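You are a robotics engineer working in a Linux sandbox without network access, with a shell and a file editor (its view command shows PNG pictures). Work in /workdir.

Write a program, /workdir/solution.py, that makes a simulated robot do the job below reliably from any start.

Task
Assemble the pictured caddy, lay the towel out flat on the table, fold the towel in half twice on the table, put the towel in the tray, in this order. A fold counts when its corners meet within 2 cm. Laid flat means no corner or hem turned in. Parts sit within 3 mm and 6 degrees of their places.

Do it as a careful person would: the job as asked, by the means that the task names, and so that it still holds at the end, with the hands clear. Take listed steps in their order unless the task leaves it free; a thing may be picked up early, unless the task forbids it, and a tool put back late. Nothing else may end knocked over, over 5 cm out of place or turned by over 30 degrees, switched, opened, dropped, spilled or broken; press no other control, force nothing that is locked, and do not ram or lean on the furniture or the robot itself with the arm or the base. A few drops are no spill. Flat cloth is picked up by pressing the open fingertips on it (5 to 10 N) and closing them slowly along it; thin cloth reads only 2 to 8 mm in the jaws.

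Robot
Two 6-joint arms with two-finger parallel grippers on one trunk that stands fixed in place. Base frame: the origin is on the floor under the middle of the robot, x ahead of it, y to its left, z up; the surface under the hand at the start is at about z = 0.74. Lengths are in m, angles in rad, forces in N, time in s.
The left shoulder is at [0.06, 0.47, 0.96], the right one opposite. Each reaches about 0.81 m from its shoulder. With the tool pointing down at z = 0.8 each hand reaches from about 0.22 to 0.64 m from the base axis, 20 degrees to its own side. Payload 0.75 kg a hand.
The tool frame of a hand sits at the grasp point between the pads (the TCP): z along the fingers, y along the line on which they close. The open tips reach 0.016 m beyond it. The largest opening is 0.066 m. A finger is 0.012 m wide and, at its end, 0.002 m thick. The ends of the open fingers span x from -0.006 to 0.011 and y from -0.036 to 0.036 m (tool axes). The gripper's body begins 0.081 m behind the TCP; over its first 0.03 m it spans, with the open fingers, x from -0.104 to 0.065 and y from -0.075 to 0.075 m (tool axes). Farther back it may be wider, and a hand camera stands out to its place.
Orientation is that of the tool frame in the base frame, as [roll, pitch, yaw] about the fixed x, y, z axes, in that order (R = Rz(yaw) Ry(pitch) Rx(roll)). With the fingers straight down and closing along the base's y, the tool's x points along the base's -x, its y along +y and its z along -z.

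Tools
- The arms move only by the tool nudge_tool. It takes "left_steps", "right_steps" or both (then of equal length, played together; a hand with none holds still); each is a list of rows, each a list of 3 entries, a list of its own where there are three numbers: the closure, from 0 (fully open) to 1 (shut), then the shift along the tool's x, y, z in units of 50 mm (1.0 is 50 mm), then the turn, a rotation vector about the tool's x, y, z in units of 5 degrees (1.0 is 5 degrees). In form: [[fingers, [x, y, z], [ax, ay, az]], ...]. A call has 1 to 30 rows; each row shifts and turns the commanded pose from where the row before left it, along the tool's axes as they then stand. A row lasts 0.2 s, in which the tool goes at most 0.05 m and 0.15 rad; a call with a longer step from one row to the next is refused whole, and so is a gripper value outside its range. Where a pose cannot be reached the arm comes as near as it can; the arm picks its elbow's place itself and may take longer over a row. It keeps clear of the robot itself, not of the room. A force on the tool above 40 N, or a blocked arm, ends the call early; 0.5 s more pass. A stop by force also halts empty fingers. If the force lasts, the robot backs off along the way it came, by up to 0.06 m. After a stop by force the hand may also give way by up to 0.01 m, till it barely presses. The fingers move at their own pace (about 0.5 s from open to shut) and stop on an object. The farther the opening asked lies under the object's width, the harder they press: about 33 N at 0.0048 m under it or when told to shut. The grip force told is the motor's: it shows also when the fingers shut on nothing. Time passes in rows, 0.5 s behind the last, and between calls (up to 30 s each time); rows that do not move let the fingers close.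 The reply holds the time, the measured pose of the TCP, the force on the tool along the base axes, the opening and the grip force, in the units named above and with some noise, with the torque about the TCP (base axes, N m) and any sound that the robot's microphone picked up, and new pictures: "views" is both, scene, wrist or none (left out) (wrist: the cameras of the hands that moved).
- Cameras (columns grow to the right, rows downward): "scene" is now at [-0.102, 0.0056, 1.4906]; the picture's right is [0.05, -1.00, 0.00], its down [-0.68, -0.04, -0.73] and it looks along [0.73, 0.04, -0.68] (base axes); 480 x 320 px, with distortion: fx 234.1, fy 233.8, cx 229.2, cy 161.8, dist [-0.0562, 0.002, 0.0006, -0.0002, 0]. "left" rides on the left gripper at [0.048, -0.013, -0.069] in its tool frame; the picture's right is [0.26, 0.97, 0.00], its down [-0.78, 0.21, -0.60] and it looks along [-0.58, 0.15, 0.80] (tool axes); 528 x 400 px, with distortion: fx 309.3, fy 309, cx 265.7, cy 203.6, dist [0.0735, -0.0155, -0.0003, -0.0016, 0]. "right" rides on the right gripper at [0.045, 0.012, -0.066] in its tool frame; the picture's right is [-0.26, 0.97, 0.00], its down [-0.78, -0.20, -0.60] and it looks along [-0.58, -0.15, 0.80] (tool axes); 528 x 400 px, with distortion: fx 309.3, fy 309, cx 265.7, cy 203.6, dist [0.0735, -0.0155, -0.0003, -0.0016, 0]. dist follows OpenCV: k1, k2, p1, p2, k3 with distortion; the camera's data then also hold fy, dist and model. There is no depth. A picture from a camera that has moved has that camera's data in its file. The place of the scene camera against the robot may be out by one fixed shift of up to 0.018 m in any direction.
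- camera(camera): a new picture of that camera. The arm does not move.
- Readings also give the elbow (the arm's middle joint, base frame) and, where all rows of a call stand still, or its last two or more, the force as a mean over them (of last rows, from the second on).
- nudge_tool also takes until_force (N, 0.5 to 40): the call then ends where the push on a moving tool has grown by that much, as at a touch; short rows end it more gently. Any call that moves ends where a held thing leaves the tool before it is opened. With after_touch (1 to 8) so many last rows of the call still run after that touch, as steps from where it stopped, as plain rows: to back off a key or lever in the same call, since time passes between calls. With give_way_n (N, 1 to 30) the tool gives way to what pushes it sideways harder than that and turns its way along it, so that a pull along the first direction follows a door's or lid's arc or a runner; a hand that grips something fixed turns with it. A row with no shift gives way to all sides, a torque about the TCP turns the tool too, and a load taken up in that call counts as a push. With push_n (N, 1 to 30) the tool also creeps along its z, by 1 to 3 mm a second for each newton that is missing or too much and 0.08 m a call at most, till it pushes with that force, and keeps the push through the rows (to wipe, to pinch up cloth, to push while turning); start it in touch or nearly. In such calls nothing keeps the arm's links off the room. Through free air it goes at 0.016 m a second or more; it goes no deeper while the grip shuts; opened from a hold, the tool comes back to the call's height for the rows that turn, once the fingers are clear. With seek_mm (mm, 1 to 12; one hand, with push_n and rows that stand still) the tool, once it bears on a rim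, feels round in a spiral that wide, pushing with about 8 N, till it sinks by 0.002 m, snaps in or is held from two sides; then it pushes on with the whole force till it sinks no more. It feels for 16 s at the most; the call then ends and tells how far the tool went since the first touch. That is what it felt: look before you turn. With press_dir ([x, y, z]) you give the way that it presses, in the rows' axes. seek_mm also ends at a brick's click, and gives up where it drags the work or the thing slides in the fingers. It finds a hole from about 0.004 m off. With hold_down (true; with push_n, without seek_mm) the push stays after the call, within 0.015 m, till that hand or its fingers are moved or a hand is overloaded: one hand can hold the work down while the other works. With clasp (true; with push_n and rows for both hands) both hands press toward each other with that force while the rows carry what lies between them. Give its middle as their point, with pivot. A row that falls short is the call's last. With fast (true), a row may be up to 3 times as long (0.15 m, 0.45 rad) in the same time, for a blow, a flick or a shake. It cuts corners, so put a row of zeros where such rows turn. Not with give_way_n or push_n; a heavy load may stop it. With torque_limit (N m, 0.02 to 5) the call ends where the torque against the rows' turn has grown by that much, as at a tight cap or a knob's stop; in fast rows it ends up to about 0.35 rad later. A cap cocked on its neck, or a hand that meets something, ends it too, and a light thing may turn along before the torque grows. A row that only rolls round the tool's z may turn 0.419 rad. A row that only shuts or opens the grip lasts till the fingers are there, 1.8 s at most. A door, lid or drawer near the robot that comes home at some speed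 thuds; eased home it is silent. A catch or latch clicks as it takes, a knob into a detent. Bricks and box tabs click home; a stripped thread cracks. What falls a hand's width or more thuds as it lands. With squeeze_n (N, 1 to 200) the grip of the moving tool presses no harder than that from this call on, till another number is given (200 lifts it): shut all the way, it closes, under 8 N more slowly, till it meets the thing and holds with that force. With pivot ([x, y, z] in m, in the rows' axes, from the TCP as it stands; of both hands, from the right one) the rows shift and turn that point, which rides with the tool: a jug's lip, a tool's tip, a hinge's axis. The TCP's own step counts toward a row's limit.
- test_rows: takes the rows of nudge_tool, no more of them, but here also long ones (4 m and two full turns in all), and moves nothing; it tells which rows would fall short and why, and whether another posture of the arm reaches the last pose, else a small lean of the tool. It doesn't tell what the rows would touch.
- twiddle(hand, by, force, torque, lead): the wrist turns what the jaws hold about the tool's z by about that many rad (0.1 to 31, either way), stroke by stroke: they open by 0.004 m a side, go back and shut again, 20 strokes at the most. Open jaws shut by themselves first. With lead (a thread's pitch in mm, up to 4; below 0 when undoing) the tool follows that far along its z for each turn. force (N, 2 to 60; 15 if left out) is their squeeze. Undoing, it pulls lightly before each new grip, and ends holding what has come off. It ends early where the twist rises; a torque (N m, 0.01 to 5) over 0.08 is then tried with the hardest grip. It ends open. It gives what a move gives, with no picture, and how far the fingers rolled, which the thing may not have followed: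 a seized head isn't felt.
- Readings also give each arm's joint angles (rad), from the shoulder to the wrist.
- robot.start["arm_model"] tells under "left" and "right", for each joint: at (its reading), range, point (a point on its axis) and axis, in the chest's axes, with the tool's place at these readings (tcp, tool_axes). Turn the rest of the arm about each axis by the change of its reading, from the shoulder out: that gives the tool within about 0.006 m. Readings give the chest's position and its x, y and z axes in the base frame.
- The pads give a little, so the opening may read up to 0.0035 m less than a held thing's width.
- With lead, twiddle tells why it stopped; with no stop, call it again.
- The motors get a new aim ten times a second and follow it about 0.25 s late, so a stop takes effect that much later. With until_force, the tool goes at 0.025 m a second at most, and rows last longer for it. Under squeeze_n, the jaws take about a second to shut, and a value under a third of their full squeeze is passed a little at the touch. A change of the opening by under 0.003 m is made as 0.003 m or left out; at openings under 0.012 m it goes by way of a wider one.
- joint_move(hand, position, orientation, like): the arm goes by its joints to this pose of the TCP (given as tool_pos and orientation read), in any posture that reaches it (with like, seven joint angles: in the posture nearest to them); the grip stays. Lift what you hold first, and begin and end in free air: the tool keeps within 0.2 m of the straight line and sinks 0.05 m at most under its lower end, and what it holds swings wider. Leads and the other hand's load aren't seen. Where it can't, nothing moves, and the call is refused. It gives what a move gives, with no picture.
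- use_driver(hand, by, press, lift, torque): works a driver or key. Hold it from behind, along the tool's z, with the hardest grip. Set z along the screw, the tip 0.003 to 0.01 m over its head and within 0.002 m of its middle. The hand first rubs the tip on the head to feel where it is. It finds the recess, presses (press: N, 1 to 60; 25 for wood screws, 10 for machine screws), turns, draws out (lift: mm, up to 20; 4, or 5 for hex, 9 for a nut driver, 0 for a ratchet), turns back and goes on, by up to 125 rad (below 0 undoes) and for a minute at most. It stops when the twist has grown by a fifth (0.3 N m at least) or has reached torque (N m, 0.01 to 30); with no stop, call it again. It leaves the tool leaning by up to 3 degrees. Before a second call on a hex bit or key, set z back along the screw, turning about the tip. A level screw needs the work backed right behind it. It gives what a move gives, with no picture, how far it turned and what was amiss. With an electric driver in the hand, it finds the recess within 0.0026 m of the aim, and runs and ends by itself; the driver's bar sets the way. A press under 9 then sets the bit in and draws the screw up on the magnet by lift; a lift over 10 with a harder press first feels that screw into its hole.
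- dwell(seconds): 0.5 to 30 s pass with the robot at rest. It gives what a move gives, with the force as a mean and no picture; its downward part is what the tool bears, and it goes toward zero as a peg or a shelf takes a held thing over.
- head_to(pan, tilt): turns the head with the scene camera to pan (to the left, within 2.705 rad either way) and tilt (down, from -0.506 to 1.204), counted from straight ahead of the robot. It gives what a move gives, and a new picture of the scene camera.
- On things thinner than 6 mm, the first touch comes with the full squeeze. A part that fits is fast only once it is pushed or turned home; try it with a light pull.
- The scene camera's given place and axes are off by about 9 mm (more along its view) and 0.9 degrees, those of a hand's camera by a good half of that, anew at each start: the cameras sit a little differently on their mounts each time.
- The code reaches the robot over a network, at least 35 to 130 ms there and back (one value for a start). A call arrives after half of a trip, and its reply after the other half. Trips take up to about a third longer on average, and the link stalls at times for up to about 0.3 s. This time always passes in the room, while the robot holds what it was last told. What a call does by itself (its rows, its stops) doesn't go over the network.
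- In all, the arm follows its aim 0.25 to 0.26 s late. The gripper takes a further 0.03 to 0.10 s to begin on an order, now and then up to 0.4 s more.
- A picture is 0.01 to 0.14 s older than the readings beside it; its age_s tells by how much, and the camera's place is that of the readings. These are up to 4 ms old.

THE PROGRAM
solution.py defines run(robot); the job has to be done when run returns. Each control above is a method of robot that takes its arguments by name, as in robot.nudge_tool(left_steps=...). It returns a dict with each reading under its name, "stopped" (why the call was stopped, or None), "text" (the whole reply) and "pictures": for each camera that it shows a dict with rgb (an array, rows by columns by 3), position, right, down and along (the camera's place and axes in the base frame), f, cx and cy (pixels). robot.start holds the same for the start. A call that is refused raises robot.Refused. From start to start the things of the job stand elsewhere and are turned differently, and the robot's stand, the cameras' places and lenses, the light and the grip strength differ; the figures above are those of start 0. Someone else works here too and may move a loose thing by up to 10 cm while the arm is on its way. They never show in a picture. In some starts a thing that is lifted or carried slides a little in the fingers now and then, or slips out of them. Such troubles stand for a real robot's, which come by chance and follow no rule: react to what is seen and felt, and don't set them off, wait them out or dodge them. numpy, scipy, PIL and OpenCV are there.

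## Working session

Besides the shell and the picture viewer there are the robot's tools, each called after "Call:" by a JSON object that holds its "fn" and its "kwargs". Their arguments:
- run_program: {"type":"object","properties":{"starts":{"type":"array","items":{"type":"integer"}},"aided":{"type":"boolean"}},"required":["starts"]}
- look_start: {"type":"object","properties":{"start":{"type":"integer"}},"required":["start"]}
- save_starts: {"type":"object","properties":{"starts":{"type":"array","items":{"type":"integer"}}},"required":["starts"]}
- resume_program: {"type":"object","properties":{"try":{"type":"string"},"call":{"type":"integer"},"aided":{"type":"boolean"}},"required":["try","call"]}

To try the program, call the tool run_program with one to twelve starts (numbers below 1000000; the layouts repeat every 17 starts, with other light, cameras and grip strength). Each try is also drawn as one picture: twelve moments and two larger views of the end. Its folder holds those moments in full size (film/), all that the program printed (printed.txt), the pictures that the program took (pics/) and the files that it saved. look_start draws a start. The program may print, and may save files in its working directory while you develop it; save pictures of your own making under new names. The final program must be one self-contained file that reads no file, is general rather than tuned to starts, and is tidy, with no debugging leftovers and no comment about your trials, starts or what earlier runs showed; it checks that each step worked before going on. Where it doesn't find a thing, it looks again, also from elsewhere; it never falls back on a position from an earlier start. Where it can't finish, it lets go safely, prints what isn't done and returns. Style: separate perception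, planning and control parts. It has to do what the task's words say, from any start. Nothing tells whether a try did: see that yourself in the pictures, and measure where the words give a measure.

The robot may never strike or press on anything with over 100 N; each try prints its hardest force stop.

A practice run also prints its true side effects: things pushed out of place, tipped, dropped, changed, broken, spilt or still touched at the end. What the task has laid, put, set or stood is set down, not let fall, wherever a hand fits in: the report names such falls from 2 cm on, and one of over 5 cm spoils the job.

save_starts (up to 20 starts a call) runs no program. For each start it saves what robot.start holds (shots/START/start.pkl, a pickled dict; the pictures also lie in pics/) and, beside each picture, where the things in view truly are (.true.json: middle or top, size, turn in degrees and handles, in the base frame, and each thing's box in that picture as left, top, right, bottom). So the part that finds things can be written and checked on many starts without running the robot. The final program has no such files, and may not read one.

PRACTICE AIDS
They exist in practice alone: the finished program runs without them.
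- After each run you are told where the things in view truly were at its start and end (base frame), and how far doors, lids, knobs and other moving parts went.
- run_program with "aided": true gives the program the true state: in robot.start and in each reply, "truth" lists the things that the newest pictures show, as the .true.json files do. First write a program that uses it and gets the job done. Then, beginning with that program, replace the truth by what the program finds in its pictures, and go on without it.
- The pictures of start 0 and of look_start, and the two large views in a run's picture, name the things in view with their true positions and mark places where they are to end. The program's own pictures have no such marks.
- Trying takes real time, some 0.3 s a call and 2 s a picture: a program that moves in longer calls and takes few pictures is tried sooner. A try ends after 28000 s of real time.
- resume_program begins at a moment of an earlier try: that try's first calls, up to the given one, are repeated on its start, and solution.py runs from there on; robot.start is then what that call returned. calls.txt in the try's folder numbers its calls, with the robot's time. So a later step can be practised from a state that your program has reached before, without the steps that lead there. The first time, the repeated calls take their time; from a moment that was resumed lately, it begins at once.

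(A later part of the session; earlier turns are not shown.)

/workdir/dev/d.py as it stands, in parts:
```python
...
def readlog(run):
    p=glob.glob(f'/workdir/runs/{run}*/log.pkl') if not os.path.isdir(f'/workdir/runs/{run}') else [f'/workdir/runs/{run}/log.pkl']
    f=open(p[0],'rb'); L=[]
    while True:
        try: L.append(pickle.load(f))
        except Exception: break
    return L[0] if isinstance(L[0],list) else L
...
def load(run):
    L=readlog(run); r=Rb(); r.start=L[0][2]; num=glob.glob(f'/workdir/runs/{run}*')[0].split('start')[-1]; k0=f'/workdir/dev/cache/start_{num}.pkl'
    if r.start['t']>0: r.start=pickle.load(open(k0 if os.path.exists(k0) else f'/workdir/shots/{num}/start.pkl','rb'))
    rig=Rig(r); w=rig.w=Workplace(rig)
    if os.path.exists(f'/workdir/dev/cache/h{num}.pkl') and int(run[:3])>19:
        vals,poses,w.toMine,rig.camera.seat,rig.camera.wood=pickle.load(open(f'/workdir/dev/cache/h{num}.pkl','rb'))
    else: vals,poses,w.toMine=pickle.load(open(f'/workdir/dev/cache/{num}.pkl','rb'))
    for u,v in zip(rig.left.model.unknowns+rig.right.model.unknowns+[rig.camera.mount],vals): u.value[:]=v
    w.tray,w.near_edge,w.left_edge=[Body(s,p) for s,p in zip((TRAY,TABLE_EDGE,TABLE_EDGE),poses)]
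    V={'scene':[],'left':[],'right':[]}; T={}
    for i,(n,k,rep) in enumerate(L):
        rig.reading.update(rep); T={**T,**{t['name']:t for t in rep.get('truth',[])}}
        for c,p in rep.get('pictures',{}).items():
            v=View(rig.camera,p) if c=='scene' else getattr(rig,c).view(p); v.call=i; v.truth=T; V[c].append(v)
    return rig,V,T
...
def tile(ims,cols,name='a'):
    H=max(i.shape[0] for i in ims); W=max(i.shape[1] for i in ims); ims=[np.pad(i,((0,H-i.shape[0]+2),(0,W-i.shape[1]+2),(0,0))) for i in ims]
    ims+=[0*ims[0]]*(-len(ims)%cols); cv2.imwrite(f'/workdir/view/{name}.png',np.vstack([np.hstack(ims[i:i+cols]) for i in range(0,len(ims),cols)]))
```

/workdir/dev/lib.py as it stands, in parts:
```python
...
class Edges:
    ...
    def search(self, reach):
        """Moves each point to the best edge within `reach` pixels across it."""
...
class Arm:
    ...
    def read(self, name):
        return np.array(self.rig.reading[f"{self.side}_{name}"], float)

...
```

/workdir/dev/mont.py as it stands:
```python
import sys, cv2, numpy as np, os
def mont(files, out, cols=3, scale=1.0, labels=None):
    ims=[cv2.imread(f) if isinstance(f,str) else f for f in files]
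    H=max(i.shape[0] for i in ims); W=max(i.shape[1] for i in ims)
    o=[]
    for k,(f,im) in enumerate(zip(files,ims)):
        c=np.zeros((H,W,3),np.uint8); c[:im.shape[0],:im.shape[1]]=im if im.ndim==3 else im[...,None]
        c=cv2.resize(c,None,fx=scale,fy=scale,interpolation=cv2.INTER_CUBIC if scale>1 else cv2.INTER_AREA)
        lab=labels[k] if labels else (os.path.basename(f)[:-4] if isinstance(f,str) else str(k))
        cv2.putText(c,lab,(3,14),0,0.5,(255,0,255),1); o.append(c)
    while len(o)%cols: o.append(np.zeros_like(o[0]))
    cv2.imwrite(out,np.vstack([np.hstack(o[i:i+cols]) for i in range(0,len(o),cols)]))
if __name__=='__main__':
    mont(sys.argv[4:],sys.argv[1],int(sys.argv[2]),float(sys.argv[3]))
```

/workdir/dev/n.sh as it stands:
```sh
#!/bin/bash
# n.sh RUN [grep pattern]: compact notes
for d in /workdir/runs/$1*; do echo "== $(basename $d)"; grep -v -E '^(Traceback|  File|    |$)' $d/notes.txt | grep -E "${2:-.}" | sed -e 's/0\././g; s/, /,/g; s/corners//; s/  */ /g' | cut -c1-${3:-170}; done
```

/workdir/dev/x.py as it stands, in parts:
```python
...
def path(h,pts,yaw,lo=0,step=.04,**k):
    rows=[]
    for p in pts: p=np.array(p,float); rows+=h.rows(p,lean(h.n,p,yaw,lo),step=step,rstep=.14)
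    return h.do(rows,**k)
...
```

```bash
cd /workdir/dev; ./n.sh 025_start0 . 200; ./n.sh 025_start4 . 200; ./n.sh 025_start8 . 200
```

```text
== 025_start0
lane [241,-6] far .34
survey # 5 t 8 [[548,222,1],[429,112,12],[526,191,57],[526,415,1]] open .25 top .818
 sheet [291,203,228,67] yaw 2 flaw 38 blunt [3,7,21,9] ang [137,55,152,96] area .27
 free [538,436] 81 .5
 pinch # 16 l at [532,412] axis 69 lean 1 w .0026 corner 3 [-7,1,6]
trail # 20 t 59 [[526,91,1],[428,101,4],[631,131,91],[645,118,366]] open .2 top 1.13
 tail [157,96] dist 253 angle 119
 pinch # 27 r at [408,96] axis 166 lean 29 w .0019 corner 1 [8,32,-8]
 left peak on top # 30 True
RETRY # 32 the towel did not open along its diagonal <- lay_flat open_up lay_diagonal
survey # 37 t 107 [[475,17,1],[422,17,9],[389,340,1],[440,401,1]] open .29 top .791
 sheet [430,119,458,98] yaw 2 flaw 27 blunt [6,6,13,3] ang [94,110,68,132] area .3
 free [363,423] 96 .4
 pinch # 48 l at [364,407] axis 155 lean 1 w .0021 corner 2 [25,-61,-11]
trail # 52 t 151 [[494,88,1],[475,123,4],[644,56,192],[646,92,281]] open .18 top 1.121
 tail [188,72] dist 224 angle 127
 pinch # 58 r at [440,79] axis 174 lean 32 w .0022 corner 0 [52,11,-9]
RETRY # 63 the towel did not open along its diagonal <- lay_flat open_up lay_diagonal
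survey # 68 t 202 [[341,12,3],[425,26,4],[402,391,1],[479,378,3]] open .3 top .785
 sheet [451,142,425,84] yaw -8 flaw 26 blunt [12,5,3,9] ang [60,92,125,146] area .35
 free [432,440] 86 .7
 pinch # 78 l at [423,427] axis 106 lean 1 w .0018 corner 2 [-22,-27,-12]
trail # 82 t 249 [[455,90,3],[469,122,1],[664,40,198],[666,80,274]] open .21 top 1.11
 tail [152,91] dist 257 angle 123
 pinch # 88 r at [402,91] axis -177 lean 29 w .0022 corner 0 [50,2,-6]
RETRY # 93 the towel did not open along its diagonal <- lay_flat open_up lay_diagonal
survey # 98 t 294 [[375,-1,1],[421,42,6],[377,399,1],[470,407,14]] open .31 top .788
 sheet [393,127,458,110] yaw 0 flaw 57 blunt [3,4,7,7] ang [99,103,92,119] area .35
 free [497,406] 97 .9
 pinch # 109 l at [481,393] axis 25 lean 1 w .0022 corner 3 [-7,20,15]
trail # 113 t 340 [[536,128,2],[422,38,1],[538,221,149],[637,134,365]] open .23 top 1.131
 tail [170,33] dist 253 angle 139
 pinch # 120 r at [421,30] axis -171 lean 17 w .0086 corner 1 [-6,18,-1]
 left peak on top # 123 True
RETRY # 125 the towel did not open along its diagonal <- lay_flat open_up lay_diagonal
survey # 130 t 387 [[406,60,1],[439,-33,1],[414,357,1],[467,444,7]] open .32 top .777
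 sheet [408,127,483,90] yaw 2 flaw 30 blunt [4,5,5,7] ang [109,118,94,119] area .33
 free [472,-28] 89 1.9
 pinch # 142 l at [459,-27] axis -5 lean 29 w .0022 corner 1 [-5,-20,-5]
trail # 146 t 438 [[637,70,118],[665,94,366],[532,100,1],[419,115,3]] open .24 top 1.113
 tail [144,141] dist 267 angle 124
 pinch # 154 r at [392,148] axis 173 lean 40 w .0027 corner 3 [-1,-25,6]
RETRY # 159 the towel did not open along its diagonal <- lay_flat open_up lay_diagonal
<run_path>.Failure: the towel could not be laid flat
wall 1399 cpu 8
== 025_start4
lane [244,83] far .27999999999999997
survey # 5 t 8 [[551,310,1],[408,308,1],[431,450,1],[634,515,1]] open .3 top .794
 sheet [213,140,240,178] yaw -11 flaw 60 blunt [2,20,4,7] ang [159,44,154,112] area .3
 free [637,516] 87 .3
 pinch # 16 l at [621,512] axis 18 lean 1 w .002 corner 3 [0,0,1]
trail # 20 t 57 [[479,145,1],[331,145,1],[564,227,61],[598,200,368]] open .2 top 1.12
 tail [85,31] dist 280 angle 84
 pinch # 26 r at [341,129] axis -157 lean 37 w .0023 corner 1 [-22,6,-11]
RETRY # 31 the towel did not open along its diagonal <- lay_flat open_up lay_diagonal
survey # 37 t 110 [[432,100,1],[445,41,21],[445,421,2],[417,536,1]] open .36 top .785
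 sheet [481,37,493,61] yaw 6 flaw 87 blunt [7,3,4,5] ang [120,124,101,107] area .36
 free [417,536] 94 1.3
 pinch # 48 l at [412,522] axis 66 lean 1 w .002 corner 3 [-2,1,2]
trail # 52 t 158 [[536,142,1],[326,104,1],[614,162,85],[596,201,367]] open .27 top 1.127
 tail [85,25] dist 282 angle 94
 pinch # 59 r at [340,106] axis -173 lean 23 w .002 corner 1 [-1,0,7]
 left peak on top # 62 True
RETRY # 64 the towel did not open along its diagonal <- lay_flat open_up lay_diagonal
survey # 70 t 208 [[429,137,1],[447,41,10],[444,413,1],[458,490,19]] open .37 top .79
 sheet [363,161,470,181] yaw 2 flaw 49 blunt [3,3,3,9] ang [114,130,103,61] area .4
 free [481,509] 97 1.0
 pinch # 81 l at [453,490] axis 65 lean 1 w .0022 corner 3 [3,-1,2]
trail # 85 t 263 [[487,191,6],[420,187,11],[584,266,83],[596,194,369]] open .15 top 1.139
 tail [182,110] dist 169 angle 127
 pinch # 94 l at [431,197] axis 15 lean 1 w .0022 corner 1 [1,-6,18]
trail # 98 t 298 [[497,186,98],[588,198,381],[425,113,2],[416,84,17]] open .26 top 1.121
 tail [147,21] dist 225 angle 101
 pinch # 106 r at [407,56] axis -180 lean 20 w .0 corner 3 [30,30,8]
 pinch # 114 r at [401,110] axis -173 lean 40 w .0022 corner 3 [0,-18,19]
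RETRY # 119 the towel did not open along its diagonal <- lay_flat open_up lay_diagonal
survey # 125 t 368 [[432,343,1],[412,495,30],[292,183,3],[428,48,32]] open .34 top .79
 sheet [339,247,461,45] yaw -2 flaw 35 blunt [6,8,5,7] ang [139,94,91,110] area .37
 free [418,512] 67 .8
 pinch # 136 l at [415,496] axis 84 lean 1 w .0016 corner 1 [16,2,39]
trail # 140 t 417 [[601,151,71],[586,185,395],[544,237,2],[340,56,14]] open .2 top 1.135
 tail [95,-18] dist 289 angle 111
 pinch # 147 r at [344,39] axis -174 lean 3 w .0 corner 3 [7,22,3]
 pinch # 155 r at [344,72] axis -152 lean 20 w .0023 corner 3 [1,-5,15]
 left peak on top # 158 False
diagonal # 158 t 457 [[407,368,1],[547,534,122],[340,243,2],[535,63,108]] open .43 top .862
 pinch # 166 l at [349,239] axis 1 lean 1 w .0016 corner 2 [-1,3,17]
survey # 173 t 495 [[317,62,1],[303,389,7],[566,402,4],[571,100,45]] open .59 top .785
 sheet [333,294,300,276] yaw 3 flaw 27 blunt [4,4,7,3] ang [104,87,110,103] area .61
 pinch # 180 l at [297,373] axis 2 lean 1 w .0007 corner 1 [-1,8,14]
 pinch # 180 r at [327,79] axis -178 lean 12 w .0022 corner 0 [-1,-5,-4]
 pinch # 185 l at [284,375] axis 2 lean 1 w .002 corner 1 [0,2,8]
 swing # 188 (3,2,1) [[228,277,1],[324,-19,1]] open .49
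 swing # 191 (2,2,1) [[228,270,1],[344,-17,1]] open .5
 swing # 194 (2,3,1) [[304,267,1],[449,-15,1]] open .63
 swing # 197 (3,2,2) [[497,280,1],[446,-33,12]] open .77
 swing # 200 (3,3,2) [[481,292,1],[417,-18,12]] open .7
 swing # 203 (3,3,1) [[350,283,1],[436,10,30]] open .66
<run_path>.Failure: the towel could not be laid flat
wall 1674 cpu 10
== 025_start8
lane [251,34] far .32
survey # 5 t 8 [[532,237,1],[404,290,34],[468,363,7],[689,433,1]] open .28 top .8
 sheet [109,275,84,255] yaw 63 flaw 52 blunt [2,3,2,15] ang [144,158,115,167] area .27
 free [690,440] 96 .3
 pinch # 18 l at [672,436] axis 38 lean 23 w .002 corner 3 [3,-10,1]
trail # 22 t 53 [[552,95,1],[356,91,1],[569,251,91],[662,140,369]] open .2 top 1.122
 tail [107,36] dist 312 angle 135
 pinch # 29 r at [368,82] axis 152 lean 17 w .002 corner 1 [2,6,1]
 left peak on top # 32 True
 left peak on top # 34 False
diagonal # 34 t 90 [[427,143,1],[301,27,91],[419,393,1],[298,498,85]] open .33 top .846
 stop # 41 stopped in row 4 (left hand): the held thing left the tool; the comman
 pinch # 45 l at [413,150] axis -15 lean 1 w .0017 corner 0 [-3,-12,15]
survey # 52 t 131 [[562,358,4],[577,91,39],[354,149,5],[365,356,1]] open .41 top .779
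 sheet [272,245,283,217] yaw 2 flaw 28 blunt [5,4,8,5] ang [97,91,74,92] area .42
 stop # 58 stopped in row 5 (left hand): the held thing left the tool; the comman
 pinch # 62 l at [357,337] axis -1 lean 1 w .0 corner 3 [-12,14,-12]
 pinch # 62 r at [373,107] axis 179 lean 29 w .0082 corner 2 [-21,34,25]
 pinch # 68 l at [357,336] axis -1 lean 1 w .0024 corner 3 [-2,4,-1]
survey # 75 t 188 [[330,336,3],[457,120,1],[529,125,63],[534,324,11]] open .45 top .812
 sheet [206,265,260,274] yaw 5 flaw 56 blunt [5,17,5,6] ang [92,163,95,95] area .45
 free [330,340] 94 .8
 pinch # 86 l at [342,329] axis 138 lean 1 w .0017 corner 0 [-7,-9,16]
trail # 90 t 232 [[647,156,375],[633,88,65],[408,1,1],[570,192,1]] open .19 top 1.123
 tail [160,-35] dist 290 angle 41
 pinch # 96 r at [403,-22] axis -170 lean 1 w .0 corner 2 [9,11,-11]
 pinch # 101 r at [408,-12] axis 117 lean 3 w .0 corner 2 [-8,13,-37]
 pinch # 109 r at [408,-12] axis 128 lean 3 w .0068 corner 2 [4,19,-6]
 stop # 113 stopped in row 3 (right hand): the force on the tool passed its limit 
RETRY # 113 a move was stopped: stopped in row 3 (right hand): the force on the tool passed its limit at 40 N (the readings are from after the stop); the commanded pose is now the measured one <- lay_
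 stop # 116 stopped in row 3 (right hand): the force on the tool passed its limit 
survey # 122 t 295 [[610,509,1],[340,480,17],[373,119,1],[415,354,1]] open .43 top .789
 sheet [164,462,221,269] yaw 62 flaw 31 blunt [4,9,5,8] ang [129,75,74,114] area .42
 free [611,506] 91 1.0
 pinch # 133 l at [597,508] axis 13 lean 1 w .0014 corner 0 [3,-19,16]
trail # 137 t 347 [[644,142,388],[648,210,74],[345,95,4],[499,99,1]] open .2 top 1.128
 tail [102,62] dist 307 angle 136
 pinch # 144 r at [361,104] axis -160 lean 32 w .0024 corner 2 [0,-2,19]
RETRY # 149 the towel did not open along its diagonal <- lay_flat open_up lay_diagonal
survey # 155 t 395 [[506,442,3],[411,309,1],[426,47,70],[391,58,1]] open .31 top .81
 sheet [379,133,441,144] yaw 3 flaw 31 blunt [6,3,7,9] ang [110,142,100,88] area .36
 free [510,447] 91 .5
 pinch # 166 l at [494,440] axis 23 lean 1 w .0017 corner 0 [0,-6,24]
trail # 170 t 443 [[642,155,382],[663,156,66],[349,141,1],[506,109,7]] open .24 top 1.122
 tail [99,109] dist 308 angle 69
 pinch # 179 r at [357,159] axis 160 lean 37 w .002 corner 2 [-10,-21,-7]
RETRY # 184 the towel did not open along its diagonal <- lay_flat open_up lay_diagonal
<run_path>.Failure: the towel could not be laid flat
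wall 1485 cpu 8
```

```bash
cd /workdir/dev; cat > t12.py <<'EOF'
# t12.py RUN regex back...: scene pictures taken at/before the calls of matching notes
from d import *
import re
run,pat=sys.argv[1:3]; cnt=int(sys.argv[3]); lim=int(sys.argv[4]) if len(sys.argv)>4 else 99; ims=[]
for dd in sorted(glob.glob(f'/workdir/runs/{run}*')):
    n=os.path.basename(dd); L=readlog(n); N=open(dd+'/notes.txt').read()
    for m in re.findall(rf'^.*# (\d+).*$',''.join(l+'\n' for l in N.split('\n') if re.search(pat,l)),re.M)[:lim]:
        ks=[i for i in range(int(m)+1) if 'scene' in L[i][2].get('pictures',{})][-cnt:]
        for k in ks:
            im=np.ascontiguousarray(L[k][2]['pictures']['scene']['rgb'][60:290,30:310,::-1]); cv2.putText(im,n.split('start')[1]+f' #{k}',(2,12),0,.45,(255,0,255)); ims.append(im)
tile(ims,int(sys.argv[5]) if len(sys.argv)>5 else 6)
EOF
python t12.py 025 "did not open" 2 2; ./n.sh 025 "RETRY" 90 | grep -v "did not open"; ./n.sh 025 "did not open" | wc -l;  ./n.sh 025 "^diagonal" | wc -l
```

```text
== 025_start0
== 025_start1
RETRY # 139 the place [.46 .13] is out of reach <- lay_flat open_up take_diagonal take_tip
RETRY # 172 the place [.45 .17] is out of reach <- lay_flat open_up take_diagonal take_tip
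== 025_start16
RETRY # 78 the left arm cannot reach [ .41 -.05 .78] <- lay_flat open_up take_tip pinch pr
RETRY # 100 the left arm cannot reach [ .33 -.06 .92] <- lay_flat open_up take_diagonal ta
RETRY # 120 the left arm cannot reach [.43 .07 1.12] <- lay_flat open_up take_diagonal tak
== 025_start2
== 025_start3
RETRY # 92 the towel is not where it was seen <- lay_flat open_up take_diagonal take_tip t
RETRY # 124 the place [.38 .2 ] is out of reach <- lay_flat open_up take_diagonal take_tip
== 025_start4
== 025_start5
RETRY # 37 the place [ .59 -. ] is out of reach <- lay_flat open_up take_diagonal take_tip
== 025_start8
RETRY # 113 a move was stopped: stopped in row 3 (right hand): the force on the tool passe
32
13
```

View /workdir/view/a.png

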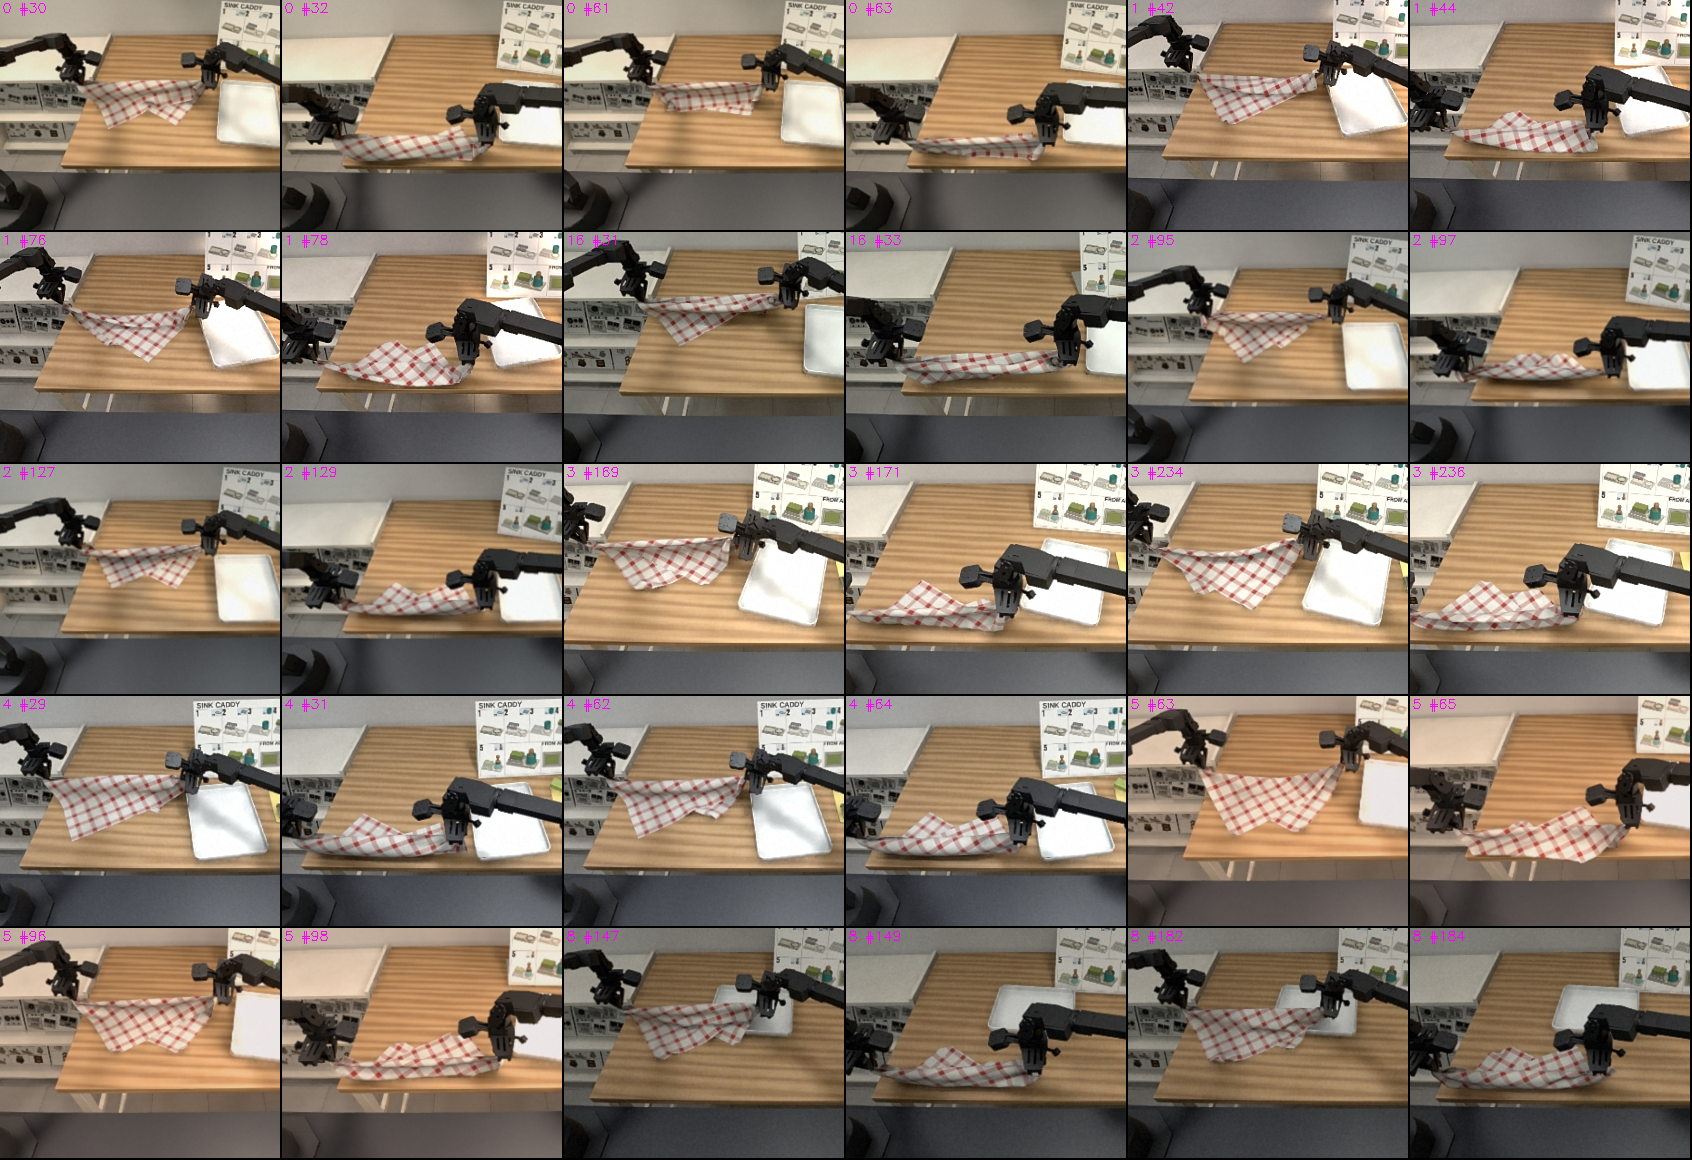

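```bash
cd /workdir/dev; cat > t13.py <<'EOF'
# t13.py RUN regex n [cols]: the n scene pictures taken from the calls of matching notes on
from d import *
import re
run,pat=sys.argv[1:3]; cnt=int(sys.argv[3]); ims=[]
for dd in sorted(glob.glob(f'/workdir/runs/{run}*')):
    n=os.path.basename(dd); L=readlog(n); N=open(dd+'/notes.txt').read()
    for m in re.findall(rf'^.*?# (\d+).*$',''.join(l+'\n' for l in N.split('\n') if re.search(pat,l)),re.M):
        ks=[i for i in range(int(m),len(L)) if 'scene' in L[i][2].get('pictures',{})][:cnt]
        for k in ks:
            im=np.ascontiguousarray(L[k][2]['pictures']['scene']['rgb'][60:290,30:310,::-1]); cv2.putText(im,n.split('start')[1]+f' #{k}',(2,12),0,.45,(255,0,255)); ims.append(im)
        ims+=[0*ims[0]]*(cnt-len(ks))
tile(ims,int(sys.argv[4]) if len(sys.argv)>4 else 6)
EOF
python t13.py 025 "^diagonal" 3; ./n.sh 025 "swing|^diagonal" 120
```

```text
== 025_start0
== 025_start1
== 025_start16
diagonal # 65 t 186 [[393,-27,8],[338,-98,72],[470,322,1],[376,419,59]] open .27 top .844
== 025_start2
diagonal # 30 t 84 [[356,100,1],[547,-40,108],[375,354,1],[554,456,90]] open .42 top .86
== 025_start3
diagonal # 35 t 95 [[390,181,1],[540,95,117],[367,435,1],[543,571,96]] open .41 top .857
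== 025_start4
diagonal # 158 t 457 [[407,368,1],[547,534,122],[340,243,2],[535,63,108]] open .43 top .862
 swing # 188 (3,2,1) [[228,277,1],[324,-19,1]] open .49
 swing # 191 (2,2,1) [[228,270,1],[344,-17,1]] open .5
 swing # 194 (2,3,1) [[304,267,1],[449,-15,1]] open .63
 swing # 197 (3,2,2) [[497,280,1],[446,-33,12]] open .77
 swing # 200 (3,3,2) [[481,292,1],[417,-18,12]] open .7
 swing # 203 (3,3,1) [[350,283,1],[436,10,30]] open .66
== 025_start5
== 025_start8
diagonal # 34 t 90 [[427,143,1],[301,27,91],[419,393,1],[298,498,85]] open .33 top .846
```

View /workdir/view/a.png

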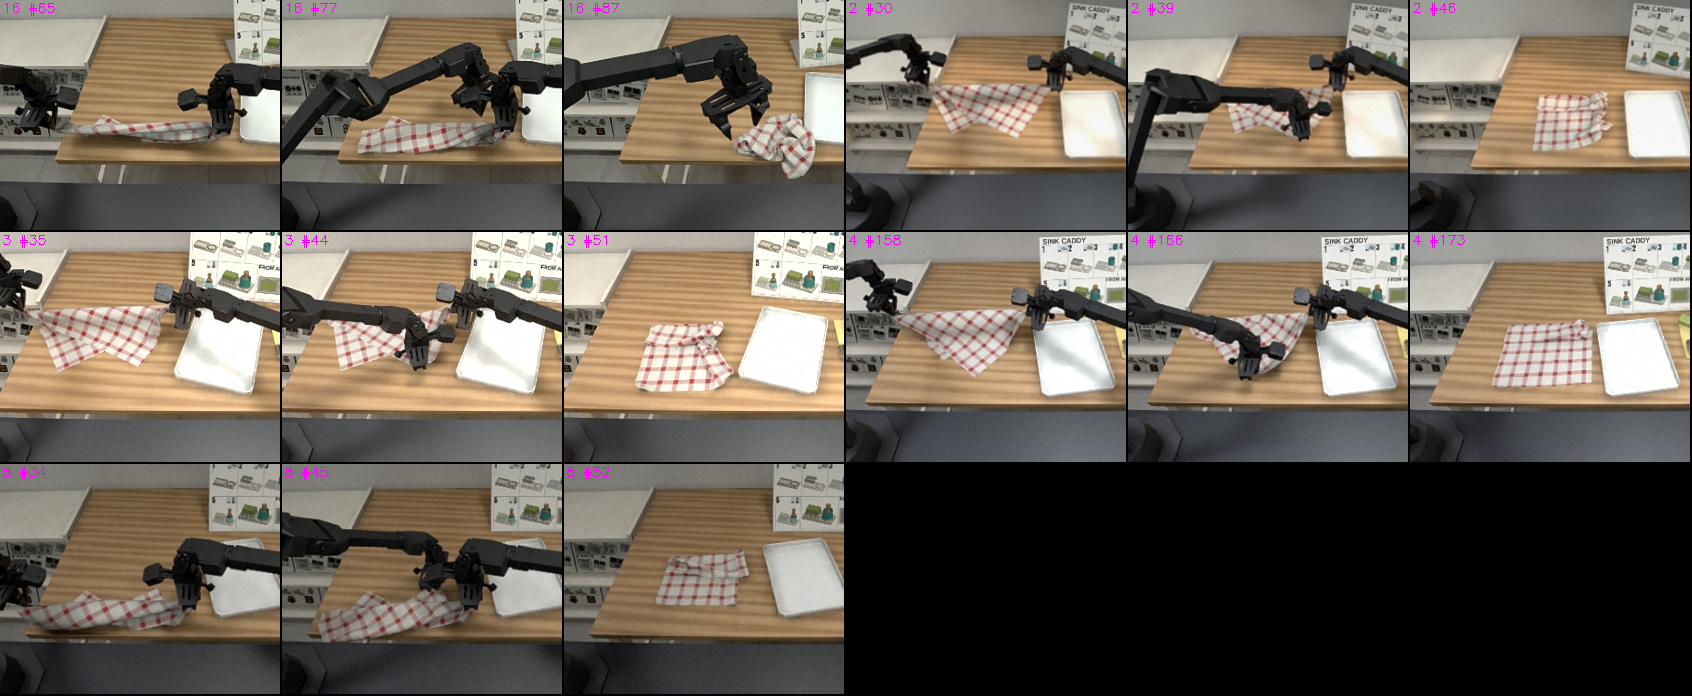

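```bash
cd /workdir/dev; cat > t14.py <<'EOF'
# t14.py RUN regex [max] [cols] [scale]: last hand picture before the calls of matching notes
from d import *
import re
run,pat=sys.argv[1:3]; ims=[]; sc=float(sys.argv[5]) if len(sys.argv)>5 else .5
for dd in sorted(glob.glob(f'/workdir/runs/{run}*')):
    n=os.path.basename(dd); L=readlog(n); N=open(dd+'/notes.txt').read()
    for l in [l for l in N.split('\n') if re.search(pat,l)][:int(sys.argv[3])]:
        m=int(re.search(r'# (\d+)',l)[1]); side='right' if ' r at' in l else 'left'
        k=[i for i in range(m+1) if side in L[i][2].get('pictures',{})][-1]
        im=cv2.resize(np.ascontiguousarray(L[k][2]['pictures'][side]['rgb'][...,::-1]),None,fx=sc,fy=sc,interpolation=cv2.INTER_AREA); cv2.putText(im,n.split('start')[1]+f' #{k} '+l[l.find('corner')+6:],(2,12),0,.45,(255,0,0)); ims.append(im)
tile(ims,int(sys.argv[4]))
EOF
python t14.py 025 " r at" 4 6
```

```text
(no output)
```

View /workdir/view/a.png

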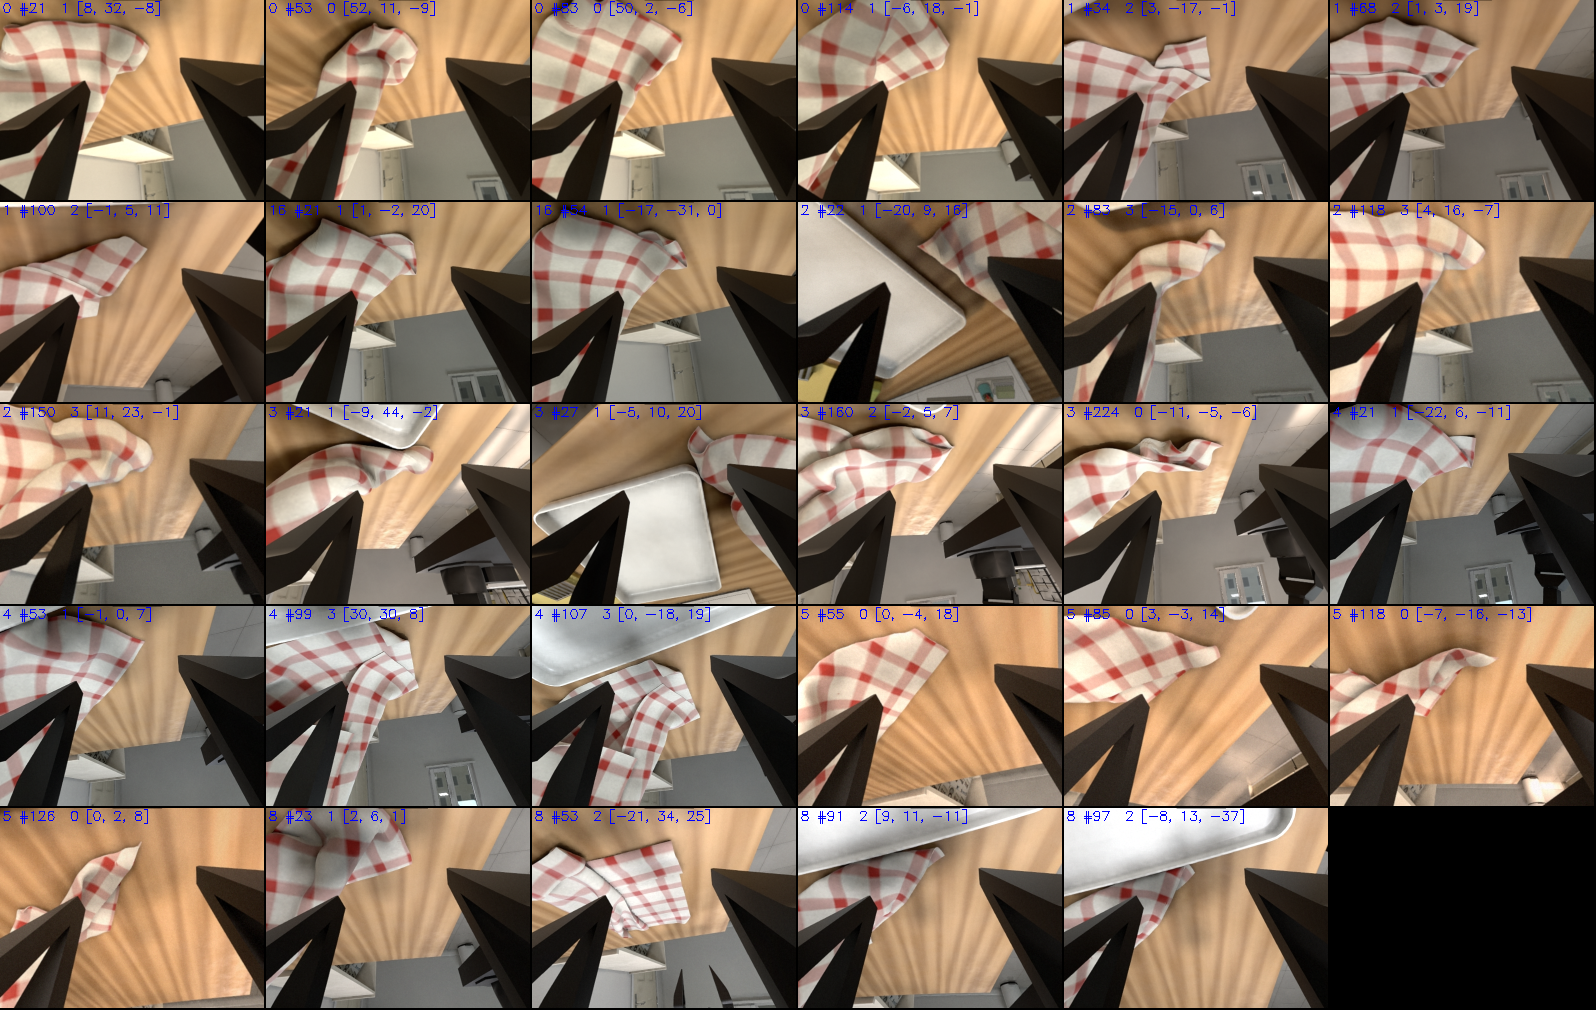

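```bash
cd /workdir/dev; sed -n '/def turn_hem_in/,/def lay_flat/p' src_020/54_towel.py; cat exp/e1.py | head -60; ./n.sh 023 . 150 | head -40
```

```text
    def turn_hem_in(self, span):
        """Lays the towel, held by a long hem, so that its free hem lies near the robot."""
        routes = self.abreast([(0.12, 0.37), (0.06, 0.37)], span)
        for arm, route in routes.items():
            route.insert(0, point(arm.tips + 0.3 * (route[0] - arm.tips), TABLE + 0.17))
        carry(self.rig, routes, 0.2)
        carry(self.rig, self.abreast([(0.06, 0.32), (0.13, 0.25), (0.24, 0.13), (0.25, 0.05)], span))
        release(self.rig, [self.left, self.right])

    def open_up(self, outline):
        """From a heap to a towel that lies roughly open."""
        self.take_diagonal(self.free_corner(outline))
        peak = self.lay_diagonal()
        carry(self.rig, {self.left: [point(self.left.tips + [0, -0.02, 0], TABLE + 0.015)]})
        release(self.rig, [self.left])
        self.take_corners({self.left: peak})
        self.turn_hem_in(0.40)

    def draw_flat(self):
        """Lands the free hem of the hanging towel far out and draws the towel flat toward the robot."""
        span = length(self.left.tips - self.right.tips) - 0.004
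        rotation = pointing_down(upright_yaw(self.right.tool))
        far = next((ahead for ahead in np.arange(0.38, 0.28, -0.005)
                    if reaching(self.right.model, self.at(ahead + 0.004, -span / 2, 0.31), rotation) is not None), 0.28)
        near = max(far - 0.305, 0.04)
        carry(self.rig, self.abreast([(0.14, 0.16), (far - 0.1, 0.34), (far, 0.34)], span), 0.2)
        self.set_down(self.abreast([(far - 0.005, 0.29), (near + 0.15, 0.15), (near + 0.03, 0.035), (near, 0.005)], span))

    def lay_flat(self):
def tc(w): w.rig.look(); return apply(w.toMine,w.rig.robot.truth['towel']['own_corners'])
def slide(rig,moves,z,press=0,speed=.06):
    # moves: arm -> (start xy,end xy,axis)
    ms=[]; P={}
    for a,(p,q,ax) in moves.items():
        P[a]=T=pinch_pose(a.model,[(cost,p,way) for cost,way in swerves(ax,1.2)],TABLE+z)
        ms.append(a.plan().goto(shifted(T,.04*UP),opening=0.0).line(T,.05).wait(1,press=press).wait(1))
    rig.play(*ms)
    note('   down',[(mm(a.tips-[0,0,TABLE]),float(a.read('mean force')[2])) for a in moves])
    rig.play(*[a.plan().line(shifted(P[a],point(q-p,0)),speed) for a,(p,q,ax) in moves.items()])
    note('   end',[(mm(a.tips-[0,0,TABLE]),float(a.read('ft_force')[2])) for a in moves])
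    rig.play(*[a.plan().wait(1,press=0).shift(.06*UP,opening=.03) for a in moves])
def fling(J,far,near,span,d,n,hold,h0,fast):
    rig=J.rig; L,R=rig.left,rig.right; rot={}
    for a,s in ((L,1),(R,-1)):
        rot[a]=a.model.tool(reaching(a.model,J.at(far,s*span/2,h0),pointing_down(upright_yaw(a.tool))))[:3,:3]
    carry(rig,J.abreast([(.14,.16),(far-d,h0+.02),(far-d,h0)],span),.2,rot)
    rig.play(*[a.plan().wait(5) for a in (L,R)])
    st=[(far,h0,n)]+([(far,h0-.01*hold,hold)] if hold else [])+[(far-.04,.27,1),(near+.15,.15,3),(near+.03,.035,4),(near,.02,2)]
    ms=[]
    for a,s in ((L,1),(R,-1)):
        m=a.plan()
        for i,(x,h,k) in enumerate(st): m.carry(J.at(x,s*span/2,h),k,rot[a] if h>.2 else pointing_down(upright_yaw(a.tool)))
        ms.append(m)
    t=rig.reading['t']; rig.play(*ms,fast=fast); t=rig.reading['t']-t
    c=tc(J.place); far2=sorted(c[np.argsort(c[:,0])[2:]],key=lambda p:-p[1])
    note('fling #',rig.robot.n,(d,n,hold,h0,fast),'dt',round(t,1),'rows',len(ms[0].steps),'far',[mm([J.local(p)[0]-far,J.local(p)[1],p[2]-TABLE]) for p in far2],'len',mm([length(p[:2]-a.tips[:2]) for p,a in zip(far2,(L,R))]),'open',rig.robot.truth['towel']['lies_open'])
@guarded
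def run(robot):
    rig,w=setup(robot); J=TowelJob(w); J.lay_out(); L,R=rig.left,rig.right
    c=corners(w,'start'); pl,pr=c[3,:2],c[0,:2]
    sheet=Sheet(J.survey()); J.take_corners({L:sheet.tips[0],R:sheet.tips[1]},0.0)
    span=length(L.tips-R.tips)-.004; far=.33; near=.04
    for V in ((.1,2,0,.34,True),(.1,2,1,.34,True),(.1,2,2,.34,True),(.16,2,1,.34,True),(.22,2,1,.35,True),(.22,3,1,.35,True),(.22,2,0,.35,True),(.14,3,1,.34,False)):
        try: fling(J,far,near,span,*V)
        except Failure as f: note('FAIL',V,f)
    J.set_down(J.abreast([(near-.005,.005)],span)); J.survey()
== 023_start8
start # 1 t 292 [[318,38,13],[596,47,1],[624,513,1],[298,494,15]] open .92 top .769
survey # 2 t 292 [[318,38,13],[596,47,1],[624,513,1],[298,494,15]] open .92 top .769
 sheet [463,306,471,320] yaw 1 flaw 9 blunt [3,8,5,4] ang [105,94,94,96] area 1.03
 pinch # 11 l at [315,489] axis 180 lean 1 w .0017 corner 3 [-3,-8,23]
 pinch # 11 r at [322,57] axis 180 lean 6 w .0014 corner 0 [1,-20,14]
fling # 15 (.1,2,0,.34,True) dt 3.7 rows 14 far [[10,223,1],[-36,-229,1]] len [297,254] open .88
fling # 19 (.1,2,1,.34,True) dt 4.0 rows 15 far [[13,242,1],[26,-230,6]] len [301,316] open .98
fling # 23 (.1,2,2,.34,True) dt 4.0 rows 16 far [[12,239,1],[25,-232,6]] len [302,316] open .98
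fling # 27 (.16,2,1,.34,True) dt 3.9 rows 15 far [[13,241,1],[28,-231,6]] len [301,316] open .99
fling # 31 (.22,2,1,.35,True) dt 4.1 rows 15 far [[15,238,1],[25,-234,6]] len [302,316] open .98
fling # 35 (.22,3,1,.35,True) dt 4.2 rows 16 far [[13,241,1],[28,-231,6]] len [302,317] open .98
fling # 39 (.22,2,0,.35,True) dt 4.2 rows 14 far [[16,236,1],[26,-236,6]] len [302,316] open .98
fling # 43 (.14,3,1,.34,False) dt 5.2 rows 16 far [[12,241,1],[29,-231,6]] len [302,318] open .98
survey # 49 t 414 [[273,23,4],[607,36,5],[588,508,1],[254,490,6]] open 1.0 top .747
wall 349 cpu 2
```

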